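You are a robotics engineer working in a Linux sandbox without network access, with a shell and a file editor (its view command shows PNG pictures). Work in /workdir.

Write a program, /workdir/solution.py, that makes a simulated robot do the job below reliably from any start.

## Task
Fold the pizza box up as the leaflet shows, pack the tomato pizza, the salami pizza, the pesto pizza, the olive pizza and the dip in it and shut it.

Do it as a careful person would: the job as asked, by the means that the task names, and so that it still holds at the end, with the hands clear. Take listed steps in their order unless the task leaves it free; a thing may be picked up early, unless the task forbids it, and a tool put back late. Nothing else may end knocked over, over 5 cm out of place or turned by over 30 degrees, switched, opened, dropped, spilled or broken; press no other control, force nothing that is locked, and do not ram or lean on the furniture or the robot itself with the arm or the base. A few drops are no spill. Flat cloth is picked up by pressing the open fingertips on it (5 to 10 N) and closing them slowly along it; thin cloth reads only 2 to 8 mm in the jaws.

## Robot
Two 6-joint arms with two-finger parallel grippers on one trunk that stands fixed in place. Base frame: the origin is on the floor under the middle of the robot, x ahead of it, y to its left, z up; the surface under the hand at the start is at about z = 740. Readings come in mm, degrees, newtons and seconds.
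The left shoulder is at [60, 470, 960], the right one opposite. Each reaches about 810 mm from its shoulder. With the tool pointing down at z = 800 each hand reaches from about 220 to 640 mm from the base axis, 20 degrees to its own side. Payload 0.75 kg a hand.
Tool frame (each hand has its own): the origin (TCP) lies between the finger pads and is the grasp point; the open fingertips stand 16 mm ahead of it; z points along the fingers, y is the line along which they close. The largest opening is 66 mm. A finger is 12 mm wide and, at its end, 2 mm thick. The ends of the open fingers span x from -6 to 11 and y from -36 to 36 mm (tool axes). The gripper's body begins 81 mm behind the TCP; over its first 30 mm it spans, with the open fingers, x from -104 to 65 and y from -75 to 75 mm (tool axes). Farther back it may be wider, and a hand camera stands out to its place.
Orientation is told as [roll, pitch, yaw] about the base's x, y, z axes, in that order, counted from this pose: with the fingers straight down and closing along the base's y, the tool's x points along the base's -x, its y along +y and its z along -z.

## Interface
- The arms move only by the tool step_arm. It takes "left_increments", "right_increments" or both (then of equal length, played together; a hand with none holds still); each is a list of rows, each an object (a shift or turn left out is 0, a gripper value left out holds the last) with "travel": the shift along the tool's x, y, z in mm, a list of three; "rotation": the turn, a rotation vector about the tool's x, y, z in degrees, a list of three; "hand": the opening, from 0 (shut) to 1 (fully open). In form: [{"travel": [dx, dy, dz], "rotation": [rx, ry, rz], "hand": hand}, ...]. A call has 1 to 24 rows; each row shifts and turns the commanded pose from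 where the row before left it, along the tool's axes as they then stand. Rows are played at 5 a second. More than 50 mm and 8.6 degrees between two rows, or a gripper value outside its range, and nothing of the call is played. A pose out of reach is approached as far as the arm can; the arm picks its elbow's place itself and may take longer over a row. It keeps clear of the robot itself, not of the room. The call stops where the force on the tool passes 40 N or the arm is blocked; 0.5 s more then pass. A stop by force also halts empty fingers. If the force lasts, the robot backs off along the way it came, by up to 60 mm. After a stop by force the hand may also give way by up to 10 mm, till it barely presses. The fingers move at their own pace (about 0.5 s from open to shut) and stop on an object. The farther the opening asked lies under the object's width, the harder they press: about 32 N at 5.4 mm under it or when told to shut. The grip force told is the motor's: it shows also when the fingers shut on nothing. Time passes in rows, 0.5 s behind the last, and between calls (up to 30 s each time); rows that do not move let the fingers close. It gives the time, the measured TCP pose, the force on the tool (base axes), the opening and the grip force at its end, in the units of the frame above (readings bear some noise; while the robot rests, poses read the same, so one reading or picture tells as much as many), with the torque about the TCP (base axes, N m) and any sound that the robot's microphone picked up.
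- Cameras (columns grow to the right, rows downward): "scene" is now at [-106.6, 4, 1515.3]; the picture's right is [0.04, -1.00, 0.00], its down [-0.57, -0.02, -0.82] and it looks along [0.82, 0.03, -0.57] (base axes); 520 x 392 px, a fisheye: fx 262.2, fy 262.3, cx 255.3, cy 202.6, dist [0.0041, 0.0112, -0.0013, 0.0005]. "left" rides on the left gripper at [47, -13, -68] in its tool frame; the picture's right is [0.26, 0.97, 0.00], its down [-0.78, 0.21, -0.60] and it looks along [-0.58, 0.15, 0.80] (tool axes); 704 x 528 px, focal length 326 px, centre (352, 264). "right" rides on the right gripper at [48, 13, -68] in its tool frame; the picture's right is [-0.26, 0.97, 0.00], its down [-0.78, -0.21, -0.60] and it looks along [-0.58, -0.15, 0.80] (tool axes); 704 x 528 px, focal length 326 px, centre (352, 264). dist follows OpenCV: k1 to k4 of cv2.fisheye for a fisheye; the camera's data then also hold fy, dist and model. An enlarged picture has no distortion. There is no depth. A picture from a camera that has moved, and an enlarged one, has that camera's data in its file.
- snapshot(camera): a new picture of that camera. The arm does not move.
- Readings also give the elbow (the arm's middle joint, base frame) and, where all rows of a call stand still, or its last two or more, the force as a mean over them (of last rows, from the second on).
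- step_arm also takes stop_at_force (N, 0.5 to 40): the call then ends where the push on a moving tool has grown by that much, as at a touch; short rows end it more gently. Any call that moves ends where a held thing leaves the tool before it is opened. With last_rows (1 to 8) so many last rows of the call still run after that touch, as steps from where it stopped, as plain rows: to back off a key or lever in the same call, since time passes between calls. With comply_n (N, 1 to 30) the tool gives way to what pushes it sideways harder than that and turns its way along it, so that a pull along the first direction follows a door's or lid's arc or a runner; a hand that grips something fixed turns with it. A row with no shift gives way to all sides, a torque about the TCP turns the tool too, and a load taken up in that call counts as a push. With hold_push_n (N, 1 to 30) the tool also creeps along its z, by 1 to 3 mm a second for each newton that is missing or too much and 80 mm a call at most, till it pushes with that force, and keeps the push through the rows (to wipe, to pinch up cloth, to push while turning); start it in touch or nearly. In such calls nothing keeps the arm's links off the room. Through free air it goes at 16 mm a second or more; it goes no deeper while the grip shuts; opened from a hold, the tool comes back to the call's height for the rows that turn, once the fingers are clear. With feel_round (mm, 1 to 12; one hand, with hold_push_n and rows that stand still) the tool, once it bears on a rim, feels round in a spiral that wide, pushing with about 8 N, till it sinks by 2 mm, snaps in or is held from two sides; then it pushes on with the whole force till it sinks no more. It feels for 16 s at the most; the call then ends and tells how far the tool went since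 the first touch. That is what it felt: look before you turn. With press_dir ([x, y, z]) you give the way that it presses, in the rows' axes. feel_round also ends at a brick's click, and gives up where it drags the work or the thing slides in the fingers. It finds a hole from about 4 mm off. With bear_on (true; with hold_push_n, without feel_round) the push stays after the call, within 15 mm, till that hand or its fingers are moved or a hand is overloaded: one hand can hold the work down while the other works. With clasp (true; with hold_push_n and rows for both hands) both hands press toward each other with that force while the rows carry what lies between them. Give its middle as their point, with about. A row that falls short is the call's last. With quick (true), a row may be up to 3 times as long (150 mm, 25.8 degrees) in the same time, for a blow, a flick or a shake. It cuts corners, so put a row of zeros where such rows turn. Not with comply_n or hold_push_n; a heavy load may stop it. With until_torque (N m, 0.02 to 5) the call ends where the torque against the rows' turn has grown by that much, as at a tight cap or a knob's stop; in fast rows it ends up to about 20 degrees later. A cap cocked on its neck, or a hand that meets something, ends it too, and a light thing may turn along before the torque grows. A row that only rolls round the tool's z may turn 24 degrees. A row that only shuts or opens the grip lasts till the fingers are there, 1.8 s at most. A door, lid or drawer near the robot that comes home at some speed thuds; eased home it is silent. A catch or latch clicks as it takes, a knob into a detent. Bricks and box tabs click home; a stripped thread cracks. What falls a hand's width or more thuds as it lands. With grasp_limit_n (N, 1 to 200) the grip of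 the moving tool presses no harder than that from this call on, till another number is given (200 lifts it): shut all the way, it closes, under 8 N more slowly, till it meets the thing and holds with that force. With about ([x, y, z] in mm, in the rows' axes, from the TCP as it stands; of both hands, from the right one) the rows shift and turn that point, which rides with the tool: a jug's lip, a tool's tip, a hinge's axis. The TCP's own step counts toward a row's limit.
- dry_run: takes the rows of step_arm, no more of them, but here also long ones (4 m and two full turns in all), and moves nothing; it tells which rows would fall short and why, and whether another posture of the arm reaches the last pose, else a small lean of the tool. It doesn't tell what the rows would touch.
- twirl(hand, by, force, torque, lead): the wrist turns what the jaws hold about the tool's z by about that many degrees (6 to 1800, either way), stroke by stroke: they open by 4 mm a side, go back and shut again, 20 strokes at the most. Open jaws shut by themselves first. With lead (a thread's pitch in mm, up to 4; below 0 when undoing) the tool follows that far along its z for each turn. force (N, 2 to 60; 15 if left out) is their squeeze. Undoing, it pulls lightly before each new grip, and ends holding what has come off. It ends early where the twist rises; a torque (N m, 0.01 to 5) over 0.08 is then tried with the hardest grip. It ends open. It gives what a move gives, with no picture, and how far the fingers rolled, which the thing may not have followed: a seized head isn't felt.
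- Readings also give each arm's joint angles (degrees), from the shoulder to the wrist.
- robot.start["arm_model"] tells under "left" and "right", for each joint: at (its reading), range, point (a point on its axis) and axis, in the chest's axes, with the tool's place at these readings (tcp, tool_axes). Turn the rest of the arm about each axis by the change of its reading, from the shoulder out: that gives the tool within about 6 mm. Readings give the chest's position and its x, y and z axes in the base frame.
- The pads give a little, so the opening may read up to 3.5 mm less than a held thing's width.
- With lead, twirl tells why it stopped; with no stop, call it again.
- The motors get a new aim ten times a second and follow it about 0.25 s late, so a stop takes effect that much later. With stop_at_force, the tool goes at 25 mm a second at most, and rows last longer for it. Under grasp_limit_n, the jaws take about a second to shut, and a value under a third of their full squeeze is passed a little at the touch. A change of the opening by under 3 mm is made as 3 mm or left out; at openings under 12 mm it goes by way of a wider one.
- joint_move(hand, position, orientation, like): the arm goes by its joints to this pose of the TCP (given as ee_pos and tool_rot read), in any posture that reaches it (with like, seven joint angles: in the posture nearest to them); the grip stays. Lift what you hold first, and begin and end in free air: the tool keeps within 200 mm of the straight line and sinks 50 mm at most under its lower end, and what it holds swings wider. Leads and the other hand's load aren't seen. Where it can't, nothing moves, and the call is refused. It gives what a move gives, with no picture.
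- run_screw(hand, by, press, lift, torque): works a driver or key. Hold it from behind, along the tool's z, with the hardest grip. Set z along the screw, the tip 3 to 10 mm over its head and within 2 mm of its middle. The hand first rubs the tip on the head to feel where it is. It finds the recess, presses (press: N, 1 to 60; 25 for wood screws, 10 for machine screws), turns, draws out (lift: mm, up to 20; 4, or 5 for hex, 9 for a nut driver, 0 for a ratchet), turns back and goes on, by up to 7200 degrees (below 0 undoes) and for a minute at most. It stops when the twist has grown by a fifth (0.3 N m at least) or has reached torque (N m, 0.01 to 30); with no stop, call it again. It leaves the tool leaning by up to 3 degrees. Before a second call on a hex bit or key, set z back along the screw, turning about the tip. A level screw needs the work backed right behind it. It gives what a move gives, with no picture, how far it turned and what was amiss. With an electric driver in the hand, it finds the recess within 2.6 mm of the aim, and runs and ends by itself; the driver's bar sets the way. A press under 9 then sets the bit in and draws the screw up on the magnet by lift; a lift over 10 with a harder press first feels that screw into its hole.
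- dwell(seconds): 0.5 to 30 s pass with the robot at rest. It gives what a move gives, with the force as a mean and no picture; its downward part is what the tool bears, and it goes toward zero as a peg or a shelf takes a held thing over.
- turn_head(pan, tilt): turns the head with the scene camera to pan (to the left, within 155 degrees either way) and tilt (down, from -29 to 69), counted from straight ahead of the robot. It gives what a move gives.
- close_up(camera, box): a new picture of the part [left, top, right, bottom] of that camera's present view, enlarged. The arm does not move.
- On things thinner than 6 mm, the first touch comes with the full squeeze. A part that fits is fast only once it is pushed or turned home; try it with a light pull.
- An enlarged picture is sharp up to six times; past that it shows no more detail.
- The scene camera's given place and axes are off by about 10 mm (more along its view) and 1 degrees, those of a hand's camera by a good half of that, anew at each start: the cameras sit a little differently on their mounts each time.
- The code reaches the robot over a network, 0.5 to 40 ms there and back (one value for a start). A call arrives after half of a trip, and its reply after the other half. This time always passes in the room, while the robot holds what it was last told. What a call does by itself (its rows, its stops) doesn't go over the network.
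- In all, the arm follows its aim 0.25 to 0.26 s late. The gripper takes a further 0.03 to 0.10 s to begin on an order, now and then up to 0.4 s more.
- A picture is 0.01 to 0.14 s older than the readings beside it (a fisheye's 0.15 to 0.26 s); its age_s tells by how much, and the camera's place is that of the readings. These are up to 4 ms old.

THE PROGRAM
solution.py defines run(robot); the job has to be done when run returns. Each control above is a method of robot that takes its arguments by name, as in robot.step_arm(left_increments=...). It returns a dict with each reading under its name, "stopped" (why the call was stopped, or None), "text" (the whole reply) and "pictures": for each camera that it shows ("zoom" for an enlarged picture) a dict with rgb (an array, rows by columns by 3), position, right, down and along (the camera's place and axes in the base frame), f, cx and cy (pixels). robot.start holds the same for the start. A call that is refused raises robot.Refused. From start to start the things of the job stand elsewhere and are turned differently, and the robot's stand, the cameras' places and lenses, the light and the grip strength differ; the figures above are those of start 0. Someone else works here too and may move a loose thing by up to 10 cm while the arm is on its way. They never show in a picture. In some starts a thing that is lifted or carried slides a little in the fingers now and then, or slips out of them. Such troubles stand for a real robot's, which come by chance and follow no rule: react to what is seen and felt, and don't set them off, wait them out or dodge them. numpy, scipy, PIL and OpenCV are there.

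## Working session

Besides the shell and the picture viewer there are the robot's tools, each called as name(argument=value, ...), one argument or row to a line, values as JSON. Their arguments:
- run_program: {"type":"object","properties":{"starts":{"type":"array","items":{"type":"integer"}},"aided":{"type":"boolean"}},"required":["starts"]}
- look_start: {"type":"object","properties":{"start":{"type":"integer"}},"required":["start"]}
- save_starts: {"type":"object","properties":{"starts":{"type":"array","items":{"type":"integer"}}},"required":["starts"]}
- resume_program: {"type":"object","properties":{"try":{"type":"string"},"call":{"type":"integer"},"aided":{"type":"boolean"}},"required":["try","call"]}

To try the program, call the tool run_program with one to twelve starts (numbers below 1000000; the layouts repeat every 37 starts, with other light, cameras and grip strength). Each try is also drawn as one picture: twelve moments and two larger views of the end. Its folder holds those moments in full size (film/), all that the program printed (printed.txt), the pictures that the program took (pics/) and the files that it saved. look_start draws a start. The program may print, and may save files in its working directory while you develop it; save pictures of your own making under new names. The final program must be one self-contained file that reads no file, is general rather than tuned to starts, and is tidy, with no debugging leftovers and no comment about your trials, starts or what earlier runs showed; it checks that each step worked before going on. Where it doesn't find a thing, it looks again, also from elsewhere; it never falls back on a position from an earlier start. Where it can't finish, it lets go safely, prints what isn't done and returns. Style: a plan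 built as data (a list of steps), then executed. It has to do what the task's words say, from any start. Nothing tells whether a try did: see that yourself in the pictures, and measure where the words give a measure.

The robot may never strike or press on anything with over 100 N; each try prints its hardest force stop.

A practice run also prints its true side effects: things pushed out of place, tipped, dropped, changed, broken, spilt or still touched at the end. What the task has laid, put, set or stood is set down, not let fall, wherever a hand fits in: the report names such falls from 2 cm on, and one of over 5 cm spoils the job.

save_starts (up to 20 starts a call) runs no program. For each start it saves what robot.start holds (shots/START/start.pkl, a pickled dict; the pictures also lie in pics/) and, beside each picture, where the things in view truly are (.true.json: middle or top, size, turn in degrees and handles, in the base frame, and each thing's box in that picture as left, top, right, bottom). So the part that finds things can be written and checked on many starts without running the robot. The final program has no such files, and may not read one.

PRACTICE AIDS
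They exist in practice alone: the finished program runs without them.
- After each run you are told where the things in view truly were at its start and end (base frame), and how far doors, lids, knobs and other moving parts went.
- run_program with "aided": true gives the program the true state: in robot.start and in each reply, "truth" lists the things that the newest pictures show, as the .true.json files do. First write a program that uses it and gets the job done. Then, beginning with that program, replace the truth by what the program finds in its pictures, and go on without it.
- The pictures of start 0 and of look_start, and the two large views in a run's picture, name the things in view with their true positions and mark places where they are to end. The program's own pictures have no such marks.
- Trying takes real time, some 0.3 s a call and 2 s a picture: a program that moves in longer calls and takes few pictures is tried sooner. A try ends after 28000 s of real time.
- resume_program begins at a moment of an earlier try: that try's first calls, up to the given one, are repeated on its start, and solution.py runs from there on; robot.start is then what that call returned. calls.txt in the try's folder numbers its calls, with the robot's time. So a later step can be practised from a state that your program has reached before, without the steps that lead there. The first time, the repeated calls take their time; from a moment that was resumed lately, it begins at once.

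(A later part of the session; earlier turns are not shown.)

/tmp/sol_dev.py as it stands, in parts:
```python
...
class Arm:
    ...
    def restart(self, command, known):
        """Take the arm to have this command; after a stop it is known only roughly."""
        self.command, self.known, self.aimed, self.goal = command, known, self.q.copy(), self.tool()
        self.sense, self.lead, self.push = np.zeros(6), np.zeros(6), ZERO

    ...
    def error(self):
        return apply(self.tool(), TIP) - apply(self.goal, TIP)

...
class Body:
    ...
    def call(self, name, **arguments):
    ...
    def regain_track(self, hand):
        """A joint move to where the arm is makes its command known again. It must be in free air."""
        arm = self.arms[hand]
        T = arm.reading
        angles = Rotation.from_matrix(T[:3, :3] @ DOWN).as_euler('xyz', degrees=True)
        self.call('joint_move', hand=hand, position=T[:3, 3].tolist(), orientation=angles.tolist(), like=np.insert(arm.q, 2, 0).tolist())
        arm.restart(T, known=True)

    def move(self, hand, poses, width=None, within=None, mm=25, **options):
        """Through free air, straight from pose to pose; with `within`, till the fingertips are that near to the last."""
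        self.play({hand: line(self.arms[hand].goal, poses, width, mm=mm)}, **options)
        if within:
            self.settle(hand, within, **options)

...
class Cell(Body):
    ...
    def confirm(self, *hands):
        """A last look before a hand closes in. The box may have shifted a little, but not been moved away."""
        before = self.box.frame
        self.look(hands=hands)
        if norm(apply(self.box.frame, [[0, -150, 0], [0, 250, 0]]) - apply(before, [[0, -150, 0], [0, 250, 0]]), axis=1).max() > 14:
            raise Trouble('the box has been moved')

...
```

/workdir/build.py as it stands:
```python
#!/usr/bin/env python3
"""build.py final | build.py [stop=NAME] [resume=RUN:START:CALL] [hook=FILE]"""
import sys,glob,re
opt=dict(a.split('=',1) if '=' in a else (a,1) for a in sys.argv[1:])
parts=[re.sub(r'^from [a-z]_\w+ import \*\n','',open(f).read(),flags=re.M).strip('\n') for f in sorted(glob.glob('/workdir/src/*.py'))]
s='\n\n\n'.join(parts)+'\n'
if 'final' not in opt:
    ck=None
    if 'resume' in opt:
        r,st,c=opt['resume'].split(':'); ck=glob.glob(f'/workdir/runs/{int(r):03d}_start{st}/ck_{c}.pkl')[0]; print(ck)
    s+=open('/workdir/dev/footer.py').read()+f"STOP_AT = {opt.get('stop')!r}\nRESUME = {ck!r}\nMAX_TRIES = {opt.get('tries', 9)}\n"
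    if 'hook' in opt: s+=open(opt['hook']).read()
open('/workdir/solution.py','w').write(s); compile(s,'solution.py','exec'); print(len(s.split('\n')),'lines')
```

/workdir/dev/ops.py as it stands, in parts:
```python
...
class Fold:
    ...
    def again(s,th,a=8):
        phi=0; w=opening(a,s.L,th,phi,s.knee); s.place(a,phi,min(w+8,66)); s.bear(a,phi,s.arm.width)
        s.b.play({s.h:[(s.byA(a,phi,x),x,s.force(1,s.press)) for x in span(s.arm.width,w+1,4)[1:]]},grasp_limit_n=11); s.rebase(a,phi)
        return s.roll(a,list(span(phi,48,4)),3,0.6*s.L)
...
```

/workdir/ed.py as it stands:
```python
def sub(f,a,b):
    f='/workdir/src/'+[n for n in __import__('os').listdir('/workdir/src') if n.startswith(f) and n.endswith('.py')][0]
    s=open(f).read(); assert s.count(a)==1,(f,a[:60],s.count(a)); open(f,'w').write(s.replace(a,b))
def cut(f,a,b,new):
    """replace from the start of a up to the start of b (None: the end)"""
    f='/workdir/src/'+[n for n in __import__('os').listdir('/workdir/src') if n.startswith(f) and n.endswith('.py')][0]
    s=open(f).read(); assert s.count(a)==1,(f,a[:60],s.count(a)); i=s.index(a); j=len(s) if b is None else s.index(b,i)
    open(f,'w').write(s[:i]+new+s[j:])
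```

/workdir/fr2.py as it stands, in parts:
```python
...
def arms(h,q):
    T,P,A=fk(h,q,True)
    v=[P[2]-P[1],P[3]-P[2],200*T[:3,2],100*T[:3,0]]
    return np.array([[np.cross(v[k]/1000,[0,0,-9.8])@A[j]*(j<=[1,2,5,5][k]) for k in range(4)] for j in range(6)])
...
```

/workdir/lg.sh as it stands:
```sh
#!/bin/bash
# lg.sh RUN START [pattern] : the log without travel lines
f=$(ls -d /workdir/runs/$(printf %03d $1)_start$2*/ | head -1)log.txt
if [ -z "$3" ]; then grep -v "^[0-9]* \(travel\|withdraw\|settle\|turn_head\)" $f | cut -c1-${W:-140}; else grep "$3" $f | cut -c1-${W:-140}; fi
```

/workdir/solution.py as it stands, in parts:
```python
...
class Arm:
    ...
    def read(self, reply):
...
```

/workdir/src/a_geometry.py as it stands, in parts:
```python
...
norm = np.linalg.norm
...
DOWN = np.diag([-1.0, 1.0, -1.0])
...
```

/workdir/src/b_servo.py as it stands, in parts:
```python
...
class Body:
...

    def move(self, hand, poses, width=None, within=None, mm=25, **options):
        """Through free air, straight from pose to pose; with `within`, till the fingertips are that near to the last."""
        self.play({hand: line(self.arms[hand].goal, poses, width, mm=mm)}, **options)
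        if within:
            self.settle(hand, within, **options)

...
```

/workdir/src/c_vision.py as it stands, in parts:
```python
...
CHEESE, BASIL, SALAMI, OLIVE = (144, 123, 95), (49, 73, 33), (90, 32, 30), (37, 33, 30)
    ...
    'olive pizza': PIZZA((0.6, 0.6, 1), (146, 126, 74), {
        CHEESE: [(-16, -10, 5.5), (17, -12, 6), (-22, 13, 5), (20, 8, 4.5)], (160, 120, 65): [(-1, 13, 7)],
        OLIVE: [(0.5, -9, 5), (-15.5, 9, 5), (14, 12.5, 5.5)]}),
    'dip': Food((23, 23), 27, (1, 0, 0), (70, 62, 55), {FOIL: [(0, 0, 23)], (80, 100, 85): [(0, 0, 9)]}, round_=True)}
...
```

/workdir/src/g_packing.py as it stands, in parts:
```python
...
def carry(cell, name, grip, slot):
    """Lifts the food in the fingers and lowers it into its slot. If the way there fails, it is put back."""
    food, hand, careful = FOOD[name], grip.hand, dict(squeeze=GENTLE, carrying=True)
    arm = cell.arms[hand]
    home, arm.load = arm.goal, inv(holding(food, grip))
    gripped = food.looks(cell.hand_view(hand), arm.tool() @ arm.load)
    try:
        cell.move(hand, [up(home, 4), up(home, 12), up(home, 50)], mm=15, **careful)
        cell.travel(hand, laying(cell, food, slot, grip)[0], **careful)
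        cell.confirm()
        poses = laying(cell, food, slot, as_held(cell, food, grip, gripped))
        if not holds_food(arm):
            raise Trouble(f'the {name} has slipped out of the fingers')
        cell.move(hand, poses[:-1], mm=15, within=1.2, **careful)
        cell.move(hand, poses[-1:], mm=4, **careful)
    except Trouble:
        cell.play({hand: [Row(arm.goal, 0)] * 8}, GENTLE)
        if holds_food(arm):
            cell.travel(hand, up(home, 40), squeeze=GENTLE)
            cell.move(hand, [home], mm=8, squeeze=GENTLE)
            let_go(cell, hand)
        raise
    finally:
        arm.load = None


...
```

```bash
cd /workdir; python3 - <<'E'
from ed import *
sub('c','''        CHEESE: [(-16, -10, 5.5), (17, -12, 6), (-22, 13, 5), (20, 8, 4.5)], (160, 120, 65): [(-1, 13, 7)],
        OLIVE: [(0.5, -9, 5), (-15.5, 9, 5), (14, 12.5, 5.5)]}),''','''        CHEESE: [(-16, -11, 5.5), (17, -13, 6), (-22, 12, 5), (20, 7, 4.5)], (160, 120, 65): [(-1, 12, 7)],
        OLIVE: [(0.5, -10.5, 5), (-15.5, 7.5, 5), (14, 11, 5.5)]}),''')
E
W=150 ./lg.sh 113 54 . | sed -n '/^90[3-9] /p;/^91[0-6] /p'; grep -n "regain_track\|\.known" src/*.py
```

```text
903 travel l:e[ 1.5 -0.8  1.5] F[ 2. -1. -0.] w65.9 g0.0  
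904 withdraw l:e[ 1.3 -0.6  1.5] F[ 2. -2.  0.] w65.9 g0.0  
905 travel r:e[-0.5 -0.4  0.5] F[2. 2. 0.] w65.9 g0.1  
906 withdraw r:e[-0.6 -0.5  0.4] F[ 3.  2. -0.] w65.9 g0.0  
907 ==== RESULT 887 find the food ok t2479
907 ==== ATTEMPT pack the tomato pizza fw=90 wt=82 iw=97 bw=35 flap=47 fs=90 ffe=90 fbe=89 fwg=90 ns=89 nfe=90 nbe=89 nwg=94 box328,-34,741,4,0
908 travel r:e[ 0.  -0.7 -0.5] F[-2. -2.  1.] w65.9 g0.1  
909 withdraw r:e[ 0.  -0.1 -0.4] F[-2. -1. -1.] w65.9 g0.1  
910 travel l:e[ 1.6 -2.  24.3] F[ 2. -1.  1.] w65.9 g0.1  
912 travel l:e[ 2.2 -2.8 25.8] F[ 2. -2.  1.] w65.9 g0.1  
913 close_in l:e[-2.2  1.5  0.2] F[-3.  2.  1.] w65.9 g0.0  
914 settle l:e[0.1 0.3 0.2] F[-4.  3.  1.] w65.9 g0.0  
915 pack l:e[ 1.4 -0.2 -0.3] F[ 3. -1.  7.] w48.2 g3.0  
916 pack l:e[ 1.3 -0.7 -0.2] F[-4.  3.  2.] w43.9 g3.6 tom540,71,760,-86,0 dip546,-314,763,-89,0 
src/b_servo.py:46:        self.command, self.known, self.aimed, self.goal = command, known, self.q.copy(), self.tool()
src/b_servo.py:160:    def regain_track(self, hand):
src/d_cell.py:134:            if not self.arms[hand].known:
src/d_cell.py:135:                self.regain_track(hand)
src/d_cell.py:260:            self.regain_track(hand)
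```

```bash
cd /workdir; python3 - <<'E'
from ed import *
cut('b','    def regain_track(','    def move(self','''    def keep_track(self, hand, within, **options):
        """Where the arm's command is lost or has drifted, a joint move to where it is makes it known again. It must be in free air."""
        arm = self.arms[hand]
        if not arm.known or norm(arm.error()) > within:
            T, goal = arm.reading, arm.goal
            angles = Rotation.from_matrix(T[:3, :3] @ DOWN).as_euler('xyz', degrees=True)
            self.call('joint_move', hand=hand, position=T[:3, 3].tolist(), orientation=angles.tolist(), like=np.insert(arm.q, 2, 0).tolist())
            arm.restart(T, known=True)
            self.move(hand, [goal], **options)

''')
sub('d','''            if not self.arms[hand].known:
                self.regain_track(hand)
                self.move(hand, [to[hand]])
''','''            self.keep_track(hand, 3.5)
''')
sub('d',"            self.regain_track(hand)\n","            self.keep_track(hand, 3.5)\n")
sub('g','''        cell.confirm()
        poses = laying''','''        cell.keep_track(hand, 6, **careful)
        cell.confirm()
        poses = laying''')
E
cat src/a_geometry.py | sed -n 1,135p | head -150
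```

```text
"""Folds a pizza box as its leaflet shows, packs four pizzas and a dip in it and shuts it.

Lengths are in mm, angles in degrees and forces in N. Poses are 4 x 4 matrices in the base frame.
The box frame has its origin on the table under the middle of the box's floor; v runs from the
front wall to the lid, u across (away from the robot), z up.
"""
from collections import namedtuple
from contextlib import suppress
from functools import partial
from itertools import product

import cv2
import numpy as np
from scipy.optimize import least_squares
from scipy.spatial.transform import Rotation

inv = np.linalg.inv
norm = np.linalg.norm
TABLE = 740.0
EX, EY, EZ = np.eye(3)
ZERO = np.zeros(3)


# ---------------------------------------------------------------------------- geometry

def sind(a):
    return np.sin(np.radians(a))


def cosd(a):
    return np.cos(np.radians(a))


def atand(y, x):
    return np.degrees(np.arctan2(y, x))


def unit(v):
    return np.asarray(v, float) / max(norm(v), 1e-9)


def ray(a):
    return np.array([cosd(a), sind(a)])


def span(a, b, step):
    """Values from a to b, both included, less than step apart."""
    return np.linspace(a, b, int(abs(b - a) / step) + 2)


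def rx(a):
    c, s = cosd(a), sind(a)
    return np.array([[1, 0, 0], [0, c, -s], [0, s, c]])


def ry(a):
    c, s = cosd(a), sind(a)
    return np.array([[c, 0, s], [0, 1, 0], [-s, 0, c]])


def rz(a):
    c, s = cosd(a), sind(a)
    return np.array([[c, -s, 0], [s, c, 0], [0, 0, 1]])


def rotation(vector):
    return cv2.Rodrigues(np.radians(np.asarray(vector, float)))[0]


def rotation_vector(R):
    return Rotation.from_matrix(R).as_rotvec(degrees=True)


def pose(R, p):
    T = np.eye(4)
    T[:3, :3], T[:3, 3] = R, p
    return T


def shift(*p):
    return pose(np.eye(3), p)


def up(T, dz):
    return shift(0, 0, dz) @ T


def back(T, d):
    """The tool drawn back along its own axis."""
    return T @ shift(0, 0, -d)


def twist(x):
    return pose(rotation(x[:3]), x[3:6])


def twist_of(T):
    return np.append(np.degrees(cv2.Rodrigues(T[:3, :3])[0]), T[:3, 3])


def about(point, axis, angle):
    R = rotation(unit(axis) * angle)
    return pose(R, point - R @ np.asarray(point, float))


def on_table(x, y, yaw):
    return pose(rz(yaw), [x, y, TABLE])


def yaw_of(T):
    return atand(T[1, 0], T[0, 0])


def apply(T, points):
    return np.asarray(points, float) @ T[:3, :3].T + T[:3, 3]


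def axes(z, y):
    """The rotation with this z axis whose y axis is nearest to y."""
    x = unit(np.cross(y, z))
    return np.column_stack([x, np.cross(unit(z), x), unit(z)])


def between(A, B, t):
    return pose(A[:3, :3] @ rotation(t * rotation_vector(A[:3, :3].T @ B[:3, :3])), A[:3, 3] + t * (B[:3, 3] - A[:3, 3]))


def outside(*sides):
    """The distance from a block, given how far beyond each of its sides the points lie."""
    return norm(np.maximum(sides, 0), axis=0) + np.minimum(np.max(sides, axis=0), 0)


def steps_between(A, B, mm, degrees):
    return int(max(norm(B[:3, 3] - A[:3, 3]) / mm, norm(rotation_vector(A[:3, :3].T @ B[:3, :3])) / degrees)) + 1
```

```bash
cd /workdir; grep -n "withdraw(" src/[efh]_*.py; ./build.py final; python3 -m pyflakes solution.py 2>/dev/null | head; python3 -c "import ast,sys; ast.parse(open('solution.py').read())"; wc -l solution.py; grep -n -i "debug\|LOG(\|pickle\|truth\|open(" solution.py; cp -r src src_bak_120
```

```text
src/e_folding.py:123:        cell.withdraw(*SIDE)
2331 lines
2330 solution.py
566:        self.warmth, self.fields = np.log((self.rgb[..., 0] + 8) / (self.rgb[..., 2] + 8)), {}
595:            dimming, warming = (np.dstack(np.gradient(m)[::-1]) for m in (-np.log(self.rgb[..., 2] + 8), self.warmth))
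607:        blue, warmth = line[..., 2], np.log(line[..., 0] / line[..., 2])
730:    red, green, blue = np.moveaxis(np.log(np.float32(rgb) + 8), -1, 0)
```

run_program(
  starts=[20,21,22,23,24,25,26,27,28,29],
)

```text
start 20: the program ran to its end; ended at 1751 s after 1069 calls; force stops 0; side effects: none; picture: runs/120_start20/film.png
truly, at the start (base frame, mm): pizza box middle [373.0, -105.0, 741.0], turned -12.0 degrees; tomato pizza middle [603.0, 130.0, 759.0], turned -86.0 degrees; pizza box inside top [374.0, -104.0, 743.0], turned -12.0 degrees; salami pizza middle [605.0, 32.0, 759.0], turned -91.0 degrees; pesto pizza middle [607.0, -66.0, 759.0], turned -87.0 degrees; olive pizza middle [609.0, -164.0, 759.0], turned -92.0 degrees; dip middle [611.0, -255.0, 763.0], turned -89.0 degrees; pizza box front wall middle [349.0, -220.0, 741.0], turned to -0.0 degrees (shut 90.0, open 0.0); pizza box wall top middle [344.0, -247.0, 741.0], turned to -0.0 degrees (shut 90.0, open 0.0); pizza box inner wall middle [338.0, -275.0, 741.0], turned to 0.0 degrees (shut 90.0, open 0.0); pizza box right front ear middle [458.0, -243.0, 741.0], turned to -0.0 degrees (shut 90.0, open 0.0); pizza box left front ear middle [240.0, -197.0, 741.0], turned to -0.0 degrees (shut 90.0, open 0.0); pizza box right side middle [483.0, -128.0, 741.0], turned to 0.0 degrees (shut 90.0, open 0.0); pizza box left side middle [264.0, -82.0, 741.0], turned to 0.0 degrees (shut 90.0, open 0.0); pizza box back wall middle [397.0, 9.0, 741.0], turned to -0.0 degrees (shut 90.0, open 0.0); pizza box left back ear middle [288.0, 31.0, 741.0], turned to 0.0 degrees (shut 90.0, open 0.0)
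truly, at the end (base frame, mm): pizza box middle [336.0, -30.0, 741.0], turned 5.0 degrees; pizza box wall top middle [343.0, -118.0, 792.0], turned to 85.5 degrees (shut 90.0, open 0.0); battery barrel middle [348.0, -497.0, 783.0], turned -90.0 degrees; pizza box front wall middle [344.0, -122.0, 767.0], turned to 89.4 degrees (shut 90.0, open 0.0); pizza box left front ear middle [286.0, -123.0, 766.0], turned to 89.6 degrees (shut 90.0, open 0.0); pizza box inner wall middle [343.0, -115.0, 767.0], turned to 93.6 degrees (shut 90.0, open 0.0); pizza box lid flap middle [343.0, -110.0, 764.0], turned to 85.2 degrees (shut 90.0, open 0.0); microphone handle middle [468.0, -507.0, 792.0], turned -90.0 degrees; cell holder middle [348.0, -537.0, 753.0], turned -90.0 degrees; pizza box lid middle [336.0, -23.0, 788.0], turned to 94.6 degrees (shut 90.0, open 0.0); pizza box left side middle [250.0, -37.0, 767.0], turned to 90.3 degrees (shut 90.0, open 0.0); pizza box left lid wing middle [253.0, -32.0, 769.0], turned to 88.0 degrees (shut 90.0, open 0.0); pizza box right side middle [422.0, -23.0, 767.0], turned to 89.6 degrees (shut 90.0, open 0.0); pizza box right lid wing middle [417.0, -19.0, 769.0], turned to 91.2 degrees (shut 90.0, open 0.0); pizza box back wall middle [329.0, 62.0, 767.0], turned to 87.6 degrees (shut 90.0, open 0.0); pizza box left back ear middle [271.0, 53.0, 766.0], turned to 89.5 degrees (shut 90.0, open 0.0)
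truly, parts that move: pizza box front wall turns from 90 (shut) to 0 (open) degrees: -0 at the start, -0.1 to 90.6 on the way, 89.4 at the end; pizza box wall top turns from 90 (shut) to 0 (open) degrees: -0 at the start, -0.1 to 85.7 on the way, 85.5 at the end; pizza box inner wall turns from 90 (shut) to 0 (open) degrees: 0 at the start, 0 to 114.5 on the way, 93.6 at the end; pizza box right front ear turns from 90 (shut) to 0 (open) degrees: -0 at the start, -30.9 to 150.6 on the way, 89.6 at the end; pizza box left front ear turns from 90 (shut) to 0 (open) degrees: -0 at the start, -70.5 to 152.6 on the way, 89.6 at the end; pizza box right side turns from 90 (shut) to 0 (open) degrees: 0 at the start, 0 to 147.6 on the way, 89.6 at the end; pizza box left side turns from 90 (shut) to 0 (open) degrees: 0 at the start, 0 to 158.4 on the way, 90.3 at the end; pizza box back wall turns from 90 (shut) to 0 (open) degrees: -0 at the start, -0.1 to 90.5 on the way, 87.6 at the end
The box is folded, packed and shut.

start 21: the program ran to its end; ended at 1823 s after 1158 calls; force stops 0; side effects: none; picture: runs/120_start21/film.png
truly, at the start (base frame, mm): pizza box middle [357.0, -184.0, 741.0], turned 9.0 degrees; tomato pizza middle [632.0, -232.0, 759.0], turned 99.0 degrees; pizza box inside top [356.0, -182.0, 743.0], turned 9.0 degrees; salami pizza middle [623.0, -135.0, 759.0], turned 94.0 degrees; pesto pizza middle [613.0, -37.0, 759.0], turned 98.0 degrees; olive pizza middle [603.0, 60.0, 759.0], turned 93.0 degrees; dip middle [594.0, 151.0, 763.0], turned 96.0 degrees; pizza box right front ear middle [485.0, -283.0, 741.0], turned to -0.0 degrees (shut 90.0, open 0.0); pizza box inner wall middle [383.0, -355.0, 741.0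], turned to 0.0 degrees (shut 90.0, open 0.0); pizza box wall top middle [379.0, -327.0, 741.0], turned to -0.0 degrees (shut 90.0, open 0.0); pizza box front wall middle [374.0, -299.0, 741.0], turned to -0.0 degrees (shut 90.0, open 0.0); pizza box lid middle [322.0, 42.0, 741.0], turned to 0.0 degrees (shut 90.0, open 0.0); pizza box lid flap middle [306.0, 148.0, 741.0], turned to 0.0 degrees (shut 90.0, open 0.0); pizza box right lid wing middle [422.0, 61.0, 741.0], turned to 0.0 degrees (shut 90.0, open 0.0); microphone handle middle [468.0, -557.0, 792.0], turned -90.0 degrees; pizza box right side middle [467.0, -167.0, 741.0], turned to 0.0 degrees (shut 90.0, open 0.0)
truly, at the end (base frame, mm): pizza box middle [340.0, -34.0, 741.0], turned 3.0 degrees; pizza box wall top middle [345.0, -122.0, 792.0], turned to 83.8 degrees (shut 90.0, open 0.0); pizza box front wall middle [345.0, -125.0, 767.0], turned to 89.5 degrees (shut 90.0, open 0.0); pizza box left front ear middle [288.0, -125.0, 766.0], turned to 89.6 degrees (shut 90.0, open 0.0); pizza box inner wall middle [345.0, -118.0, 768.0], turned to 95.3 degrees (shut 90.0, open 0.0); pizza box lid flap middle [344.0, -114.0, 764.0], turned to 85.2 degrees (shut 90.0, open 0.0); battery barrel middle [348.0, -547.0, 783.0], turned -90.0 degrees; microphone handle middle [468.0, -557.0, 792.0], turned -90.0 degrees; pizza box lid middle [340.0, -27.0, 788.0], turned to 94.6 degrees (shut 90.0, open 0.0); cell holder middle [348.0, -587.0, 753.0], turned -90.0 degrees; pizza box left side middle [254.0, -38.0, 767.0], turned to 90.2 degrees (shut 90.0, open 0.0); pizza box left lid wing middle [258.0, -33.0, 769.0], turned to 88.0 degrees (shut 90.0, open 0.0); pizza box right side middle [427.0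, -29.0, 767.0], turned to 89.6 degrees (shut 90.0, open 0.0); pizza box right lid wing middle [422.0, -25.0, 769.0], turned to 91.1 degrees (shut 90.0, open 0.0); pizza box back wall middle [336.0, 59.0, 767.0], turned to 87.6 degrees (shut 90.0, open 0.0); slim battery middle [348.0, -639.0, 769.0], turned 180.0 degrees
truly, parts that move: pizza box right front ear turns from 90 (shut) to 0 (open) degrees: -0 at the start, -41.3 to 152.2 on the way, 89.6 at the end; pizza box inner wall turns from 90 (shut) to 0 (open) degrees: 0 at the start, 0 to 123.2 on the way, 95.3 at the end; pizza box wall top turns from 90 (shut) to 0 (open) degrees: -0 at the start, -0.1 to 85.2 on the way, 83.8 at the end; pizza box front wall turns from 90 (shut) to 0 (open) degrees: -0 at the start, -0.1 to 90.5 on the way, 89.5 at the end; pizza box lid turns from 90 (shut) to 0 (open) degrees: 0 at the start, -1.3 to 94.6 on the way, 94.6 at the end; pizza box lid flap turns from 90 (shut) to 0 (open) degrees: 0 at the start, 0 to 102.6 on the way, 85.2 at the end; pizza box right lid wing turns from 90 (shut) to 0 (open) degrees: 0 at the start, 0 to 153.6 on the way, 91.1 at the end; pizza box right side turns from 90 (shut) to 0 (open) degrees: 0 at the start, 0 to 150 on the way, 89.6 at the end
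The box is folded, packed and shut.

start 22: the program ran to its end; ended at 1875 s after 1135 calls; force stops 2, the hardest at 40 N; side effects: none; picture: runs/120_start22/film.png
truly, at the start (base frame, mm): pizza box middle [353.0, 43.0, 741.0], turned -7.0 degrees; tomato pizza middle [573.0, 186.0, 759.0], turned -84.0 degrees; pizza box inside top [354.0, 45.0, 743.0], turned -7.0 degrees; salami pizza middle [579.0, 88.0, 759.0], turned -89.0 degrees; pesto pizza middle [585.0, -10.0, 759.0], turned -85.0 degrees; olive pizza middle [591.0, -108.0, 759.0], turned -90.0 degrees; dip middle [596.0, -199.0, 763.0], turned -87.0 degrees; pizza box inner wall middle [331.0, -129.0, 741.0], turned to 0.0 degrees (shut 90.0, open 0.0); pizza box wall top middle [335.0, -101.0, 741.0], turned to -0.0 degrees (shut 90.0, open 0.0); pizza box front wall middle [338.0, -73.0, 741.0], turned to -0.0 degrees (shut 90.0, open 0.0); pizza box right front ear middle [449.0, -88.0, 741.0], turned to -0.0 degrees (shut 90.0, open 0.0); pizza box left front ear middle [228.0, -59.0, 741.0], turned to -0.0 degrees (shut 90.0, open 0.0); pizza box right side middle [464.0, 29.0, 741.0], turned to 0.0 degrees (shut 90.0, open 0.0); pizza box left side middle [243.0, 57.0, 741.0], turned to 0.0 degrees (shut 90.0, open 0.0); serving board middle [593.0, -3.0, 745.0], turned -87.0 degrees; pizza box back wall middle [368.0, 159.0, 741.0], turned to -0.0 degrees (shut 90.0, open 0.0)
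truly, at the end (base frame, mm): pizza box middle [337.0, -28.0, 741.0], turned 3.0 degrees; battery barrel middle [348.0, -447.0, 783.0], turned -90.0 degrees; pizza box wall top middle [342.0, -117.0, 792.0], turned to 85.6 degrees (shut 90.0, open 0.0); microphone handle middle [468.0, -457.0, 792.0], turned -90.0 degrees; pizza box front wall middle [342.0, -120.0, 767.0], turned to 89.4 degrees (shut 90.0, open 0.0); cell holder middle [348.0, -487.0, 753.0], turned -90.0 degrees; pizza box left front ear middle [284.0, -120.0, 766.0], turned to 89.6 degrees (shut 90.0, open 0.0); pizza box inner wall middle [341.0, -113.0, 767.0], turned to 93.6 degrees (shut 90.0, open 0.0); pizza box lid flap middle [341.0, -108.0, 764.0], turned to 85.2 degrees (shut 90.0, open 0.0); pizza box lid middle [336.0, -21.0, 788.0], turned to 94.6 degrees (shut 90.0, open 0.0); pizza box left side middle [250.0, -33.0, 767.0], turned to 90.2 degrees (shut 90.0, open 0.0); pizza box left lid wing middle [256.0, -28.0, 769.0], turned to 93.7 degrees (shut 90.0, open 0.0); six-sided ring middle [498.0, -542.0, 744.0], turned -90.0 degrees; pizza box right side middle [423.0, -23.0, 767.0], turned to 89.6 degrees (shut 90.0, open 0.0); pizza box right lid wing middle [418.0, -19.0, 769.0], turned to 91.7 degrees (shut 90.0, open 0.0); pizza box back wall middle [331.0, 64.0, 767.0], turned to 87.6 degrees (shut 90.0, open 0.0)
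truly, parts that move: pizza box inner wall turns from 90 (shut) to 0 (open) degrees: 0 at the start, 0 to 107.4 on the way, 93.6 at the end; pizza box wall top turns from 90 (shut) to 0 (open) degrees: -0 at the start, -0.1 to 92.8 on the way, 85.6 at the end; pizza box front wall turns from 90 (shut) to 0 (open) degrees: -0 at the start, -0.3 to 90.6 on the way, 89.4 at the end; pizza box right front ear turns from 90 (shut) to 0 (open) degrees: -0 at the start, -30.9 to 152.3 on the way, 89.6 at the end; pizza box left front ear turns from 90 (shut) to 0 (open) degrees: -0 at the start, -47.6 to 152.1 on the way, 89.6 at the end; pizza box right side turns from 90 (shut) to 0 (open) degrees: 0 at the start, 0 to 149.2 on the way, 89.6 at the end; pizza box left side turns from 90 (shut) to 0 (open) degrees: 0 at the start, 0 to 151.6 on the way, 90.2 at the end; pizza box back wall turns from 90 (shut) to 0 (open) degrees: -0 at the start, -0.4 to 90.5 on the way, 87.6 at the end
raise the near side: stopped in row 2 (right hand): the force on the tool passed its limit at 40 N (the readings are from after the stop); the commanded pose is now the measured one
square the near side: stopped in row 3 (right hand): the force on the tool passed its limit at 40 N (the readings are from after the stop); the commanded pose is now the measured one
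pack the dip: the dip has been moved
The box is folded, packed and shut.

start 23: the program ran to its end; ended at 1603 s after 978 calls; force stops 1, the hardest at 40 N; side effects: none; picture: runs/120_start23/film.png
truly, at the start (base frame, mm): pizza box middle [283.0, -4.0, 741.0], turned -8.0 degrees; tomato pizza middle [530.0, 280.0, 759.0], turned -86.0 degrees; pizza box inside top [283.0, -2.0, 743.0], turned -8.0 degrees; salami pizza middle [532.0, 182.0, 759.0], turned -91.0 degrees; pesto pizza middle [534.0, 84.0, 759.0], turned -87.0 degrees; olive pizza middle [535.0, -14.0, 759.0], turned -92.0 degrees; dip middle [537.0, -105.0, 763.0], turned -89.0 degrees; pizza box front wall middle [268.0, -120.0, 741.0], turned to -0.0 degrees (shut 90.0, open 0.0); pizza box wall top middle [264.0, -148.0, 741.0], turned to -0.0 degrees (shut 90.0, open 0.0); pizza box lid middle [313.0, 222.0, 741.0], turned to 0.0 degrees (shut 90.0, open 0.0); pizza box right lid wing middle [414.0, 212.0, 741.0], turned to 0.0 degrees (shut 90.0, open 0.0); pizza box inner wall middle [260.0, -176.0, 741.0], turned to 0.0 degrees (shut 90.0, open 0.0); pizza box right front ear middle [378.0, -135.0, 741.0], turned to -0.0 degrees (shut 90.0, open 0.0); pizza box right side middle [394.0, -19.0, 741.0], turned to 0.0 degrees (shut 90.0, open 0.0); pizza box lid flap middle [327.0, 328.0, 741.0], turned to 0.0 degrees (shut 90.0, open 0.0); pizza box back wall middle [298.0, 112.0, 741.0], turned to -0.0 degrees (shut 90.0, open 0.0)
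truly, at the end (base frame, mm): pizza box middle [335.0, -35.0, 741.0], turned 3.0 degrees; battery barrel middle [298.0, -397.0, 783.0], turned -90.0 degrees; microphone handle middle [418.0, -407.0, 792.0], turned -90.0 degrees; cell holder middle [298.0, -437.0, 753.0], turned -90.0 degrees; pizza box wall top middle [339.0, -123.0, 792.0], turned to 85.3 degrees (shut 90.0, open 0.0); slim battery middle [298.0, -489.0, 769.0], turned 180.0 degrees; pizza box front wall middle [340.0, -127.0, 767.0], turned to 89.4 degrees (shut 90.0, open 0.0); pizza box left front ear middle [282.0, -126.0, 767.0], turned to 89.6 degrees (shut 90.0, open 0.0); pizza box inner wall middle [339.0, -119.0, 767.0], turned to 93.9 degrees (shut 90.0, open 0.0); pizza box lid flap middle [339.0, -115.0, 764.0], turned to 85.2 degrees (shut 90.0, open 0.0); six-sided ring middle [448.0, -492.0, 744.0], turned -90.0 degrees; pizza box lid middle [334.0, -28.0, 788.0], turned to 94.6 degrees (shut 90.0, open 0.0); pizza box left side middle [248.0, -40.0, 767.0], turned to 89.9 degrees (shut 90.0, open 0.0); pizza box left lid wing middle [254.0, -35.0, 769.0], turned to 93.3 degrees (shut 90.0, open 0.0); pizza box right side middle [421.0, -30.0, 767.0], turned to 89.6 degrees (shut 90.0, open 0.0); pizza box right lid wing middle [416.0, -26.0, 769.0], turned to 89.3 degrees (shut 90.0, open 0.0)
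truly, parts that move: pizza box front wall turns from 90 (shut) to 0 (open) degrees: -0 at the start, -0.1 to 90.5 on the way, 89.4 at the end; pizza box wall top turns from 90 (shut) to 0 (open) degrees: -0 at the start, -0.1 to 85.8 on the way, 85.3 at the end; pizza box lid turns from 90 (shut) to 0 (open) degrees: 0 at the start, -1.5 to 94.6 on the way, 94.6 at the end; pizza box right lid wing turns from 90 (shut) to 0 (open) degrees: 0 at the start, -0.2 to 157.8 on the way, 89.3 at the end; pizza box inner wall turns from 90 (shut) to 0 (open) degrees: 0 at the start, 0 to 121.5 on the way, 93.9 at the end; pizza box right front ear turns from 90 (shut) to 0 (open) degrees: -0 at the start, -29.8 to 152.1 on the way, 89.6 at the end; pizza box right side turns from 90 (shut) to 0 (open) degrees: 0 at the start, 0 to 148.9 on the way, 89.6 at the end; pizza box lid flap turns from 90 (shut) to 0 (open) degrees: 0 at the start, 0 to 101.1 on the way, 85.2 at the end
raise the near side: stopped in row 2 (right hand): the force on the tool passed its limit at 40 N (the readings are from after the stop); the commanded pose is now the measured one
The box is folded, packed and shut.

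start 24: the program ran to its end; ended at 1791 s after 1118 calls; force stops 0; side effects: none; picture: runs/120_start24/film.png
truly, at the start (base frame, mm): pizza box middle [316.0, 22.0, 741.0], turned 1.0 degrees; tomato pizza middle [497.0, 201.0, 759.0], turned -81.0 degrees; pizza box inside top [316.0, 23.0, 743.0], turned 1.0 degrees; salami pizza middle [507.0, 103.0, 759.0], turned -86.0 degrees; pesto pizza middle [518.0, 6.0, 759.0], turned -82.0 degrees; olive pizza middle [528.0, -92.0, 759.0], turned -87.0 degrees; dip middle [538.0, -182.0, 763.0], turned -84.0 degrees; pizza box inner wall middle [318.0, -151.0, 741.0], turned to -0.0 degrees (shut 90.0, open 0.0); pizza box wall top middle [318.0, -123.0, 741.0], turned to -0.0 degrees (shut 90.0, open 0.0); pizza box front wall middle [318.0, -95.0, 741.0], turned to -0.0 degrees (shut 90.0, open 0.0); pizza box right front ear middle [429.0, -94.0, 741.0], turned to -0.0 degrees (shut 90.0, open 0.0); pizza box left front ear middle [206.0, -97.0, 741.0], turned to -0.0 degrees (shut 90.0, open 0.0); pizza box right side middle [428.0, 23.0, 741.0], turned to 0.0 degrees (shut 90.0, open 0.0); pizza box left side middle [204.0, 20.0, 741.0], turned to 0.0 degrees (shut 90.0, open 0.0); pizza box back wall middle [314.0, 138.0, 741.0], turned to -0.0 degrees (shut 90.0, open 0.0); pizza box left back ear middle [203.0, 136.0, 741.0], turned to 0.0 degrees (shut 90.0, open 0.0)
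truly, at the end (base frame, mm): pizza box middle [344.0, -36.0, 741.0], turned 4.0 degrees; pizza box wall top middle [350.0, -125.0, 792.0], turned to 86.1 degrees (shut 90.0, open 0.0); battery barrel middle [298.0, -497.0, 783.0], turned -90.0 degrees; pizza box front wall middle [350.0, -128.0, 767.0], turned to 89.4 degrees (shut 90.0, open 0.0); pizza box left front ear middle [293.0, -128.0, 767.0], turned to 89.6 degrees (shut 90.0, open 0.0); pizza box inner wall middle [350.0, -121.0, 767.0], turned to 93.0 degrees (shut 90.0, open 0.0); microphone handle middle [418.0, -507.0, 792.0], turned -90.0 degrees; pizza box lid flap middle [349.0, -116.0, 764.0], turned to 85.2 degrees (shut 90.0, open 0.0); cell holder middle [298.0, -537.0, 753.0], turned -90.0 degrees; slim battery middle [298.0, -549.0, 769.0], turned 180.0 degrees; pizza box lid middle [343.0, -29.0, 788.0], turned to 94.6 degrees (shut 90.0, open 0.0); pizza box left side middle [257.0, -42.0, 767.0], turned to 89.8 degrees (shut 90.0, open 0.0); pizza box left lid wing middle [263.0, -37.0, 769.0], turned to 93.3 degrees (shut 90.0, open 0.0); slim battery middle [298.0, -589.0, 769.0], turned 180.0 degrees; pizza box right side middle [430.0, -30.0, 767.0], turned to 90.0 degrees (shut 90.0, open 0.0); pizza box right lid wing middle [425.0, -26.0, 769.0], turned to 90.0 degrees (shut 90.0, open 0.0)
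truly, parts that move: pizza box inner wall turns from 90 (shut) to 0 (open) degrees: -0 at the start, -0 to 109.4 on the way, 93 at the end; pizza box wall top turns from 90 (shut) to 0 (open) degrees: -0 at the start, -0.1 to 94.7 on the way, 86.1 at the end; pizza box front wall turns from 90 (shut) to 0 (open) degrees: -0 at the start, -0.1 to 90.5 on the way, 89.4 at the end; pizza box right front ear turns from 90 (shut) to 0 (open) degrees: -0 at the start, -49.9 to 152.5 on the way, 89.6 at the end; pizza box left front ear turns from 90 (shut) to 0 (open) degrees: -0 at the start, -58.2 to 152.3 on the way, 89.6 at the end; pizza box right side turns from 90 (shut) to 0 (open) degrees: 0 at the start, 0 to 152.3 on the way, 90 at the end; pizza box left side turns from 90 (shut) to 0 (open) degrees: 0 at the start, 0 to 154.6 on the way, 89.8 at the end; pizza box back wall turns from 90 (shut) to 0 (open) degrees: -0 at the start, -0.1 to 90.5 on the way, 87.6 at the end
The box is folded, packed and shut.

start 25: the program ran to its end; ended at 1800 s after 1102 calls; force stops 0; side effects: none; picture: runs/120_start25/film.png
truly, at the start (base frame, mm): pizza box middle [365.0, -116.0, 741.0], turned 15.0 degrees; tomato pizza middle [528.0, 273.0, 759.0], turned -82.0 degrees; pizza box inside top [365.0, -115.0, 743.0], turned 15.0 degrees; salami pizza middle [536.0, 176.0, 759.0], turned -87.0 degrees; pesto pizza middle [545.0, 78.0, 759.0], turned -83.0 degrees; olive pizza middle [553.0, -19.0, 759.0], turned -88.0 degrees; dip middle [561.0, -110.0, 763.0], turned -85.0 degrees; pizza box left side middle [257.0, -145.0, 741.0], turned to 0.0 degrees (shut 90.0, open 0.0); pizza box back wall middle [335.0, -3.0, 741.0],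 turned to -0.0 degrees (shut 90.0, open 0.0); pizza box front wall middle [395.0, -229.0, 741.0], turned to -0.0 degrees (shut 90.0, open 0.0); pizza box right side middle [473.0, -88.0, 741.0], turned to 0.0 degrees (shut 90.0, open 0.0); pizza box left back ear middle [228.0, -32.0, 741.0], turned to 0.0 degrees (shut 90.0, open 0.0); pizza box left front ear middle [287.0, -258.0, 741.0], turned to -0.0 degrees (shut 90.0, open 0.0); pizza box wall top middle [402.0, -257.0, 741.0], turned to -0.0 degrees (shut 90.0, open 0.0); pizza box right back ear middle [443.0, 25.0, 741.0], turned to 0.0 degrees (shut 90.0, open 0.0); pizza box right front ear middle [503.0, -201.0, 741.0], turned to -0.0 degrees (shut 90.0, open 0.0)
truly, at the end (base frame, mm): pizza box middle [344.0, -29.0, 741.0], turned 3.0 degrees; battery barrel middle [298.0, -447.0, 783.0], turned -90.0 degrees; microphone handle middle [418.0, -457.0, 792.0], turned -90.0 degrees; pizza box wall top middle [349.0, -117.0, 792.0], turned to 84.8 degrees (shut 90.0, open 0.0); pizza box front wall middle [349.0, -120.0, 767.0], turned to 89.4 degrees (shut 90.0, open 0.0); pizza box left front ear middle [292.0, -120.0, 767.0], turned to 89.6 degrees (shut 90.0, open 0.0); slim battery middle [298.0, -499.0, 769.0], turned 180.0 degrees; pizza box inner wall middle [349.0, -113.0, 767.0], turned to 94.4 degrees (shut 90.0, open 0.0); cell holder middle [298.0, -487.0, 753.0], turned -90.0 degrees; pizza box lid flap middle [349.0, -109.0, 764.0], turned to 85.2 degrees (shut 90.0, open 0.0); slim battery middle [298.0, -539.0, 769.0], turned 180.0 degrees; six-sided ring middle [448.0, -542.0, 744.0], turned -90.0 degrees; pizza box lid middle [344.0, -21.0, 788.0], turned to 94.5 degrees (shut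 90.0, open 0.0); pizza box left side middle [258.0, -33.0, 767.0], turned to 89.6 degrees (shut 90.0, open 0.0); pizza box left lid wing middle [263.0, -29.0, 769.0], turned to 93.3 degrees (shut 90.0, open 0.0); pizza box right side middle [431.0, -24.0, 767.0], turned to 89.6 degrees (shut 90.0, open 0.0)
truly, parts that move: pizza box left side turns from 90 (shut) to 0 (open) degrees: 0 at the start, 0 to 151 on the way, 89.6 at the end; pizza box back wall turns from 90 (shut) to 0 (open) degrees: -0 at the start, -0.2 to 90.5 on the way, 87.6 at the end; pizza box front wall turns from 90 (shut) to 0 (open) degrees: -0 at the start, -0.1 to 90.5 on the way, 89.4 at the end; pizza box right side turns from 90 (shut) to 0 (open) degrees: 0 at the start, 0 to 152.6 on the way, 89.6 at the end; pizza box left back ear turns from 90 (shut) to 0 (open) degrees: 0 at the start, -38.5 to 151.7 on the way, 89.6 at the end; pizza box left front ear turns from 90 (shut) to 0 (open) degrees: -0 at the start, -38 to 151.6 on the way, 89.6 at the end; pizza box wall top turns from 90 (shut) to 0 (open) degrees: -0 at the start, -0.1 to 85.1 on the way, 84.8 at the end; pizza box right back ear turns from 90 (shut) to 0 (open) degrees: 0 at the start, -50.9 to 152.5 on the way, 89.6 at the end
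find the blank and learn the robot's errors: the left hand's pictures of the blank do not agree
The box is folded, packed and shut.

start 26: the program ran to its end; ended at 1777 s after 1093 calls; force stops 0; side effects: none; picture: runs/120_start26/film.png
truly, at the start (base frame, mm): pizza box middle [290.0, -44.0, 741.0], turned 25.0 degrees; tomato pizza middle [558.0, 195.0, 759.0], turned -93.0 degrees; pizza box inside top [289.0, -42.0, 743.0], turned 25.0 degrees; salami pizza middle [548.0, 97.0, 759.0], turned -98.0 degrees; pesto pizza middle [538.0, 0.0, 759.0], turned -94.0 degrees; olive pizza middle [528.0, -98.0, 759.0], turned -99.0 degrees; dip middle [519.0, -188.0, 763.0], turned -96.0 degrees; pizza box inner wall middle [364.0, -200.0, 741.0], turned to -0.0 degrees (shut 90.0, open 0.0); pizza box wall top middle [352.0, -175.0, 741.0], turned to -0.0 degrees (shut 90.0, open 0.0); pizza box front wall middle [340.0, -150.0, 741.0], turned to -0.0 degrees (shut 90.0, open 0.0); pizza box right back ear middle [341.0, 109.0, 741.0], turned to 0.0 degrees (shut 90.0, open 0.0); pizza box right front ear middle [441.0, -102.0, 741.0], turned to -0.0 degrees (shut 90.0, open 0.0); pizza box right lid wing middle [283.0, 209.0, 741.0], turned to 0.0 degrees (shut 90.0, open 0.0); pizza box left front ear middle [240.0, -198.0, 741.0], turned to -0.0 degrees (shut 90.0, open 0.0); pizza box right side middle [391.0, 4.0, 741.0], turned to 0.0 degrees (shut 90.0, open 0.0); pizza box back wall middle [240.0, 62.0, 741.0], turned to -0.0 degrees (shut 90.0, open 0.0)
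truly, at the end (base frame, mm): pizza box middle [345.0, -36.0, 741.0], turned 2.0 degrees; pizza box wall top middle [348.0, -124.0, 792.0], turned to 84.8 degrees (shut 90.0, open 0.0); battery barrel middle [298.0, -497.0, 783.0], turned -90.0 degrees; pizza box front wall middle [349.0, -127.0, 767.0], turned to 89.4 degrees (shut 90.0, open 0.0); pizza box left front ear middle [291.0, -126.0, 767.0], turned to 89.6 degrees (shut 90.0, open 0.0); pizza box inner wall middle [348.0, -120.0, 767.0], turned to 94.3 degrees (shut 90.0, open 0.0); microphone handle middle [418.0, -507.0, 792.0], turned -90.0 degrees; pizza box lid flap middle [348.0, -116.0, 764.0], turned to 85.2 degrees (shut 90.0, open 0.0); cell holder middle [298.0, -537.0, 753.0], turned -90.0 degrees; slim battery middle [298.0, -549.0, 769.0], turned 180.0 degrees; pizza box lid middle [344.0, -29.0, 788.0], turned to 94.5 degrees (shut 90.0, open 0.0); slim battery middle [298.0, -589.0, 769.0], turned 180.0 degrees; pizza box left side middle [258.0, -39.0, 767.0], turned to 89.9 degrees (shut 90.0, open 0.0); pizza box left lid wing middle [262.0, -35.0, 769.0], turned to 89.6 degrees (shut 90.0, open 0.0); pizza box right side middle [431.0, -32.0, 767.0], turned to 90.0 degrees (shut 90.0, open 0.0); pizza box right lid wing middle [424.0, -28.0, 769.0], turned to 95.7 degrees (shut 90.0, open 0.0)
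truly, parts that move: pizza box inner wall turns from 90 (shut) to 0 (open) degrees: -0 at the start, -0 to 126 on the way, 94.3 at the end; pizza box wall top turns from 90 (shut) to 0 (open) degrees: -0 at the start, -0.1 to 85.1 on the way, 84.8 at the end; pizza box front wall turns from 90 (shut) to 0 (open) degrees: -0 at the start, -0.1 to 90.5 on the way, 89.4 at the end; pizza box right back ear turns from 90 (shut) to 0 (open) degrees: 0 at the start, -31.8 to 152.6 on the way, 89.5 at the end; pizza box right front ear turns from 90 (shut) to 0 (open) degrees: -0 at the start, -31.3 to 151.9 on the way, 89.6 at the end; pizza box right lid wing turns from 90 (shut) to 0 (open) degrees: 0 at the start, 0 to 170.4 on the way, 95.7 at the end; pizza box left front ear turns from 90 (shut) to 0 (open) degrees: -0 at the start, -47.9 to 151.3 on the way, 89.6 at the end; pizza box right side turns from 90 (shut) to 0 (open) degrees: 0 at the start, 0 to 149.3 on the way, 90 at the end
The box is folded, packed and shut.

start 27: the program ran to its end; ended at 1632 s after 1012 calls; force stops 0; side effects: none; picture: runs/120_start27/film.png
truly, at the start (base frame, mm): pizza box middle [352.0, 14.0, 741.0], turned 12.0 degrees; tomato pizza middle [553.0, 141.0, 759.0], turned -89.0 degrees; pizza box inside top [351.0, 16.0, 743.0], turned 12.0 degrees; salami pizza middle [549.0, 43.0, 759.0], turned -94.0 degrees; pesto pizza middle [546.0, -55.0, 759.0], turned -90.0 degrees; olive pizza middle [542.0, -153.0, 759.0], turned -95.0 degrees; dip middle [539.0, -244.0, 763.0], turned -92.0 degrees; pizza box inner wall middle [388.0, -155.0, 741.0], turned to 0.0 degrees (shut 90.0, open 0.0); pizza box wall top middle [382.0, -128.0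, 741.0], turned to -0.0 degrees (shut 90.0, open 0.0); pizza box front wall middle [376.0, -100.0, 741.0], turned to -0.0 degrees (shut 90.0, open 0.0); pizza box left front ear middle [267.0, -124.0, 741.0], turned to -0.0 degrees (shut 90.0, open 0.0); pizza box back wall middle [327.0, 128.0, 741.0], turned to -0.0 degrees (shut 90.0, open 0.0); pizza box right front ear middle [485.0, -77.0, 741.0], turned to -0.0 degrees (shut 90.0, open 0.0); pizza box lid middle [304.0, 237.0, 741.0], turned to 0.0 degrees (shut 90.0, open 0.0); pizza box left back ear middle [218.0, 104.0, 741.0], turned to 0.0 degrees (shut 90.0, open 0.0); pizza box right back ear middle [436.0, 151.0, 741.0], turned to 0.0 degrees (shut 90.0, open 0.0)
truly, at the end (base frame, mm): pizza box middle [340.0, -33.0, 741.0], turned 3.0 degrees; battery barrel middle [298.0, -447.0, 783.0], turned -90.0 degrees; microphone handle middle [418.0, -457.0, 792.0], turned -90.0 degrees; pizza box wall top middle [345.0, -122.0, 792.0], turned to 81.5 degrees (shut 90.0, open 0.0); pizza box front wall middle [345.0, -125.0, 767.0], turned to 89.5 degrees (shut 90.0, open 0.0); pizza box left front ear middle [288.0, -125.0, 767.0], turned to 89.6 degrees (shut 90.0, open 0.0); pizza box inner wall middle [345.0, -118.0, 768.0], turned to 97.6 degrees (shut 90.0, open 0.0); cell holder middle [298.0, -487.0, 753.0], turned -90.0 degrees; pizza box lid flap middle [344.0, -113.0, 764.0], turned to 85.2 degrees (shut 90.0, open 0.0); slim battery middle [298.0, -539.0, 769.0], turned 180.0 degrees; pizza box lid middle [339.0, -26.0, 788.0], turned to 94.5 degrees (shut 90.0, open 0.0); six-sided ring middle [448.0, -542.0, 744.0], turned -90.0 degrees; pizza box left side middle [253.0, -38.0, 767.0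], turned to 89.6 degrees (shut 90.0, open 0.0); pizza box left lid wing middle [257.0, -34.0, 769.0], turned to 87.9 degrees (shut 90.0, open 0.0); pizza box right lid wing middle [417.0, -24.0, 769.0], turned to 101.9 degrees (shut 90.0, open 0.0); pizza box right side middle [426.0, -28.0, 767.0], turned to 89.6 degrees (shut 90.0, open 0.0)
truly, parts that move: pizza box inner wall turns from 90 (shut) to 0 (open) degrees: 0 at the start, 0 to 132.4 on the way, 97.6 at the end; pizza box wall top turns from 90 (shut) to 0 (open) degrees: -0 at the start, -0.1 to 83.2 on the way, 81.5 at the end; pizza box front wall turns from 90 (shut) to 0 (open) degrees: -0 at the start, -0.1 to 90.5 on the way, 89.5 at the end; pizza box left front ear turns from 90 (shut) to 0 (open) degrees: -0 at the start, -40.9 to 151.6 on the way, 89.6 at the end; pizza box back wall turns from 90 (shut) to 0 (open) degrees: -0 at the start, -0 to 90.5 on the way, 87.6 at the end; pizza box right front ear turns from 90 (shut) to 0 (open) degrees: -0 at the start, -39.8 to 152.1 on the way, 89.6 at the end; pizza box lid turns from 90 (shut) to 0 (open) degrees: 0 at the start, -1.2 to 94.5 on the way, 94.5 at the end; pizza box left back ear turns from 90 (shut) to 0 (open) degrees: 0 at the start, -40.8 to 151.9 on the way, 89.6 at the end
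The box is folded, packed and shut.

start 28: the program ran to its end; ended at 1868 s after 1155 calls; force stops 0; side effects: none; picture: runs/120_start28/film.png
truly, at the start (base frame, mm): pizza box middle [297.0, -82.0, 741.0], turned -5.0 degrees; tomato pizza middle [529.0, 188.0, 759.0], turned -87.0 degrees; pizza box inside top [298.0, -80.0, 743.0], turned -5.0 degrees; salami pizza middle [529.0, 90.0, 759.0], turned -92.0 degrees; pesto pizza middle [528.0, -8.0, 759.0], turned -88.0 degrees; olive pizza middle [528.0, -106.0, 759.0], turned -93.0 degrees; dip middle [528.0, -197.0, 763.0], turned -90.0 degrees; pizza box right front ear middle [398.0, -209.0, 741.0], turned to -0.0 degrees (shut 90.0, open 0.0); pizza box front wall middle [287.0, -198.0, 741.0], turned to -0.0 degrees (shut 90.0, open 0.0); pizza box right side middle [409.0, -92.0, 741.0], turned to 0.0 degrees (shut 90.0, open 0.0); pizza box wall top middle [284.0, -226.0, 741.0], turned to -0.0 degrees (shut 90.0, open 0.0); pizza box inner wall middle [282.0, -254.0, 741.0], turned to 0.0 degrees (shut 90.0, open 0.0); pizza box lid middle [318.0, 146.0, 741.0], turned to 0.0 degrees (shut 90.0, open 0.0); pizza box back wall middle [308.0, 35.0, 741.0], turned to -0.0 degrees (shut 90.0, open 0.0); pizza box right lid wing middle [420.0, 140.0, 741.0], turned to 0.0 degrees (shut 90.0, open 0.0); pizza box right back ear middle [419.0, 24.0, 741.0], turned to 0.0 degrees (shut 90.0, open 0.0)
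truly, at the end (base frame, mm): pizza box middle [330.0, -25.0, 741.0], turned 4.0 degrees; pizza box wall top middle [336.0, -114.0, 792.0], turned to 86.3 degrees (shut 90.0, open 0.0); battery barrel middle [298.0, -497.0, 783.0], turned -90.0 degrees; pizza box front wall middle [336.0, -117.0, 767.0], turned to 89.4 degrees (shut 90.0, open 0.0); pizza box left front ear middle [279.0, -117.0, 766.0], turned to 89.6 degrees (shut 90.0, open 0.0); pizza box inner wall middle [336.0, -110.0, 767.0], turned to 92.8 degrees (shut 90.0, open 0.0); microphone handle middle [418.0, -507.0, 792.0], turned -90.0 degrees; pizza box lid flap middle [336.0, -105.0, 764.0], turned to 85.2 degrees (shut 90.0, open 0.0); cell holder middle [298.0, -537.0, 753.0], turned -90.0 degrees; slim battery middle [298.0, -549.0, 769.0], turned 180.0 degrees; pizza box lid middle [330.0, -18.0, 788.0], turned to 94.5 degrees (shut 90.0, open 0.0); slim battery middle [298.0, -589.0, 769.0], turned 180.0 degrees; pizza box left side middle [244.0, -31.0, 767.0], turned to 90.1 degrees (shut 90.0, open 0.0); pizza box left lid wing middle [249.0, -26.0, 769.0], turned to 93.6 degrees (shut 90.0, open 0.0); pizza box right side middle [417.0, -19.0, 767.0], turned to 89.6 degrees (shut 90.0, open 0.0); pizza box right lid wing middle [410.0, -15.0, 769.0], turned to 93.6 degrees (shut 90.0, open 0.0)
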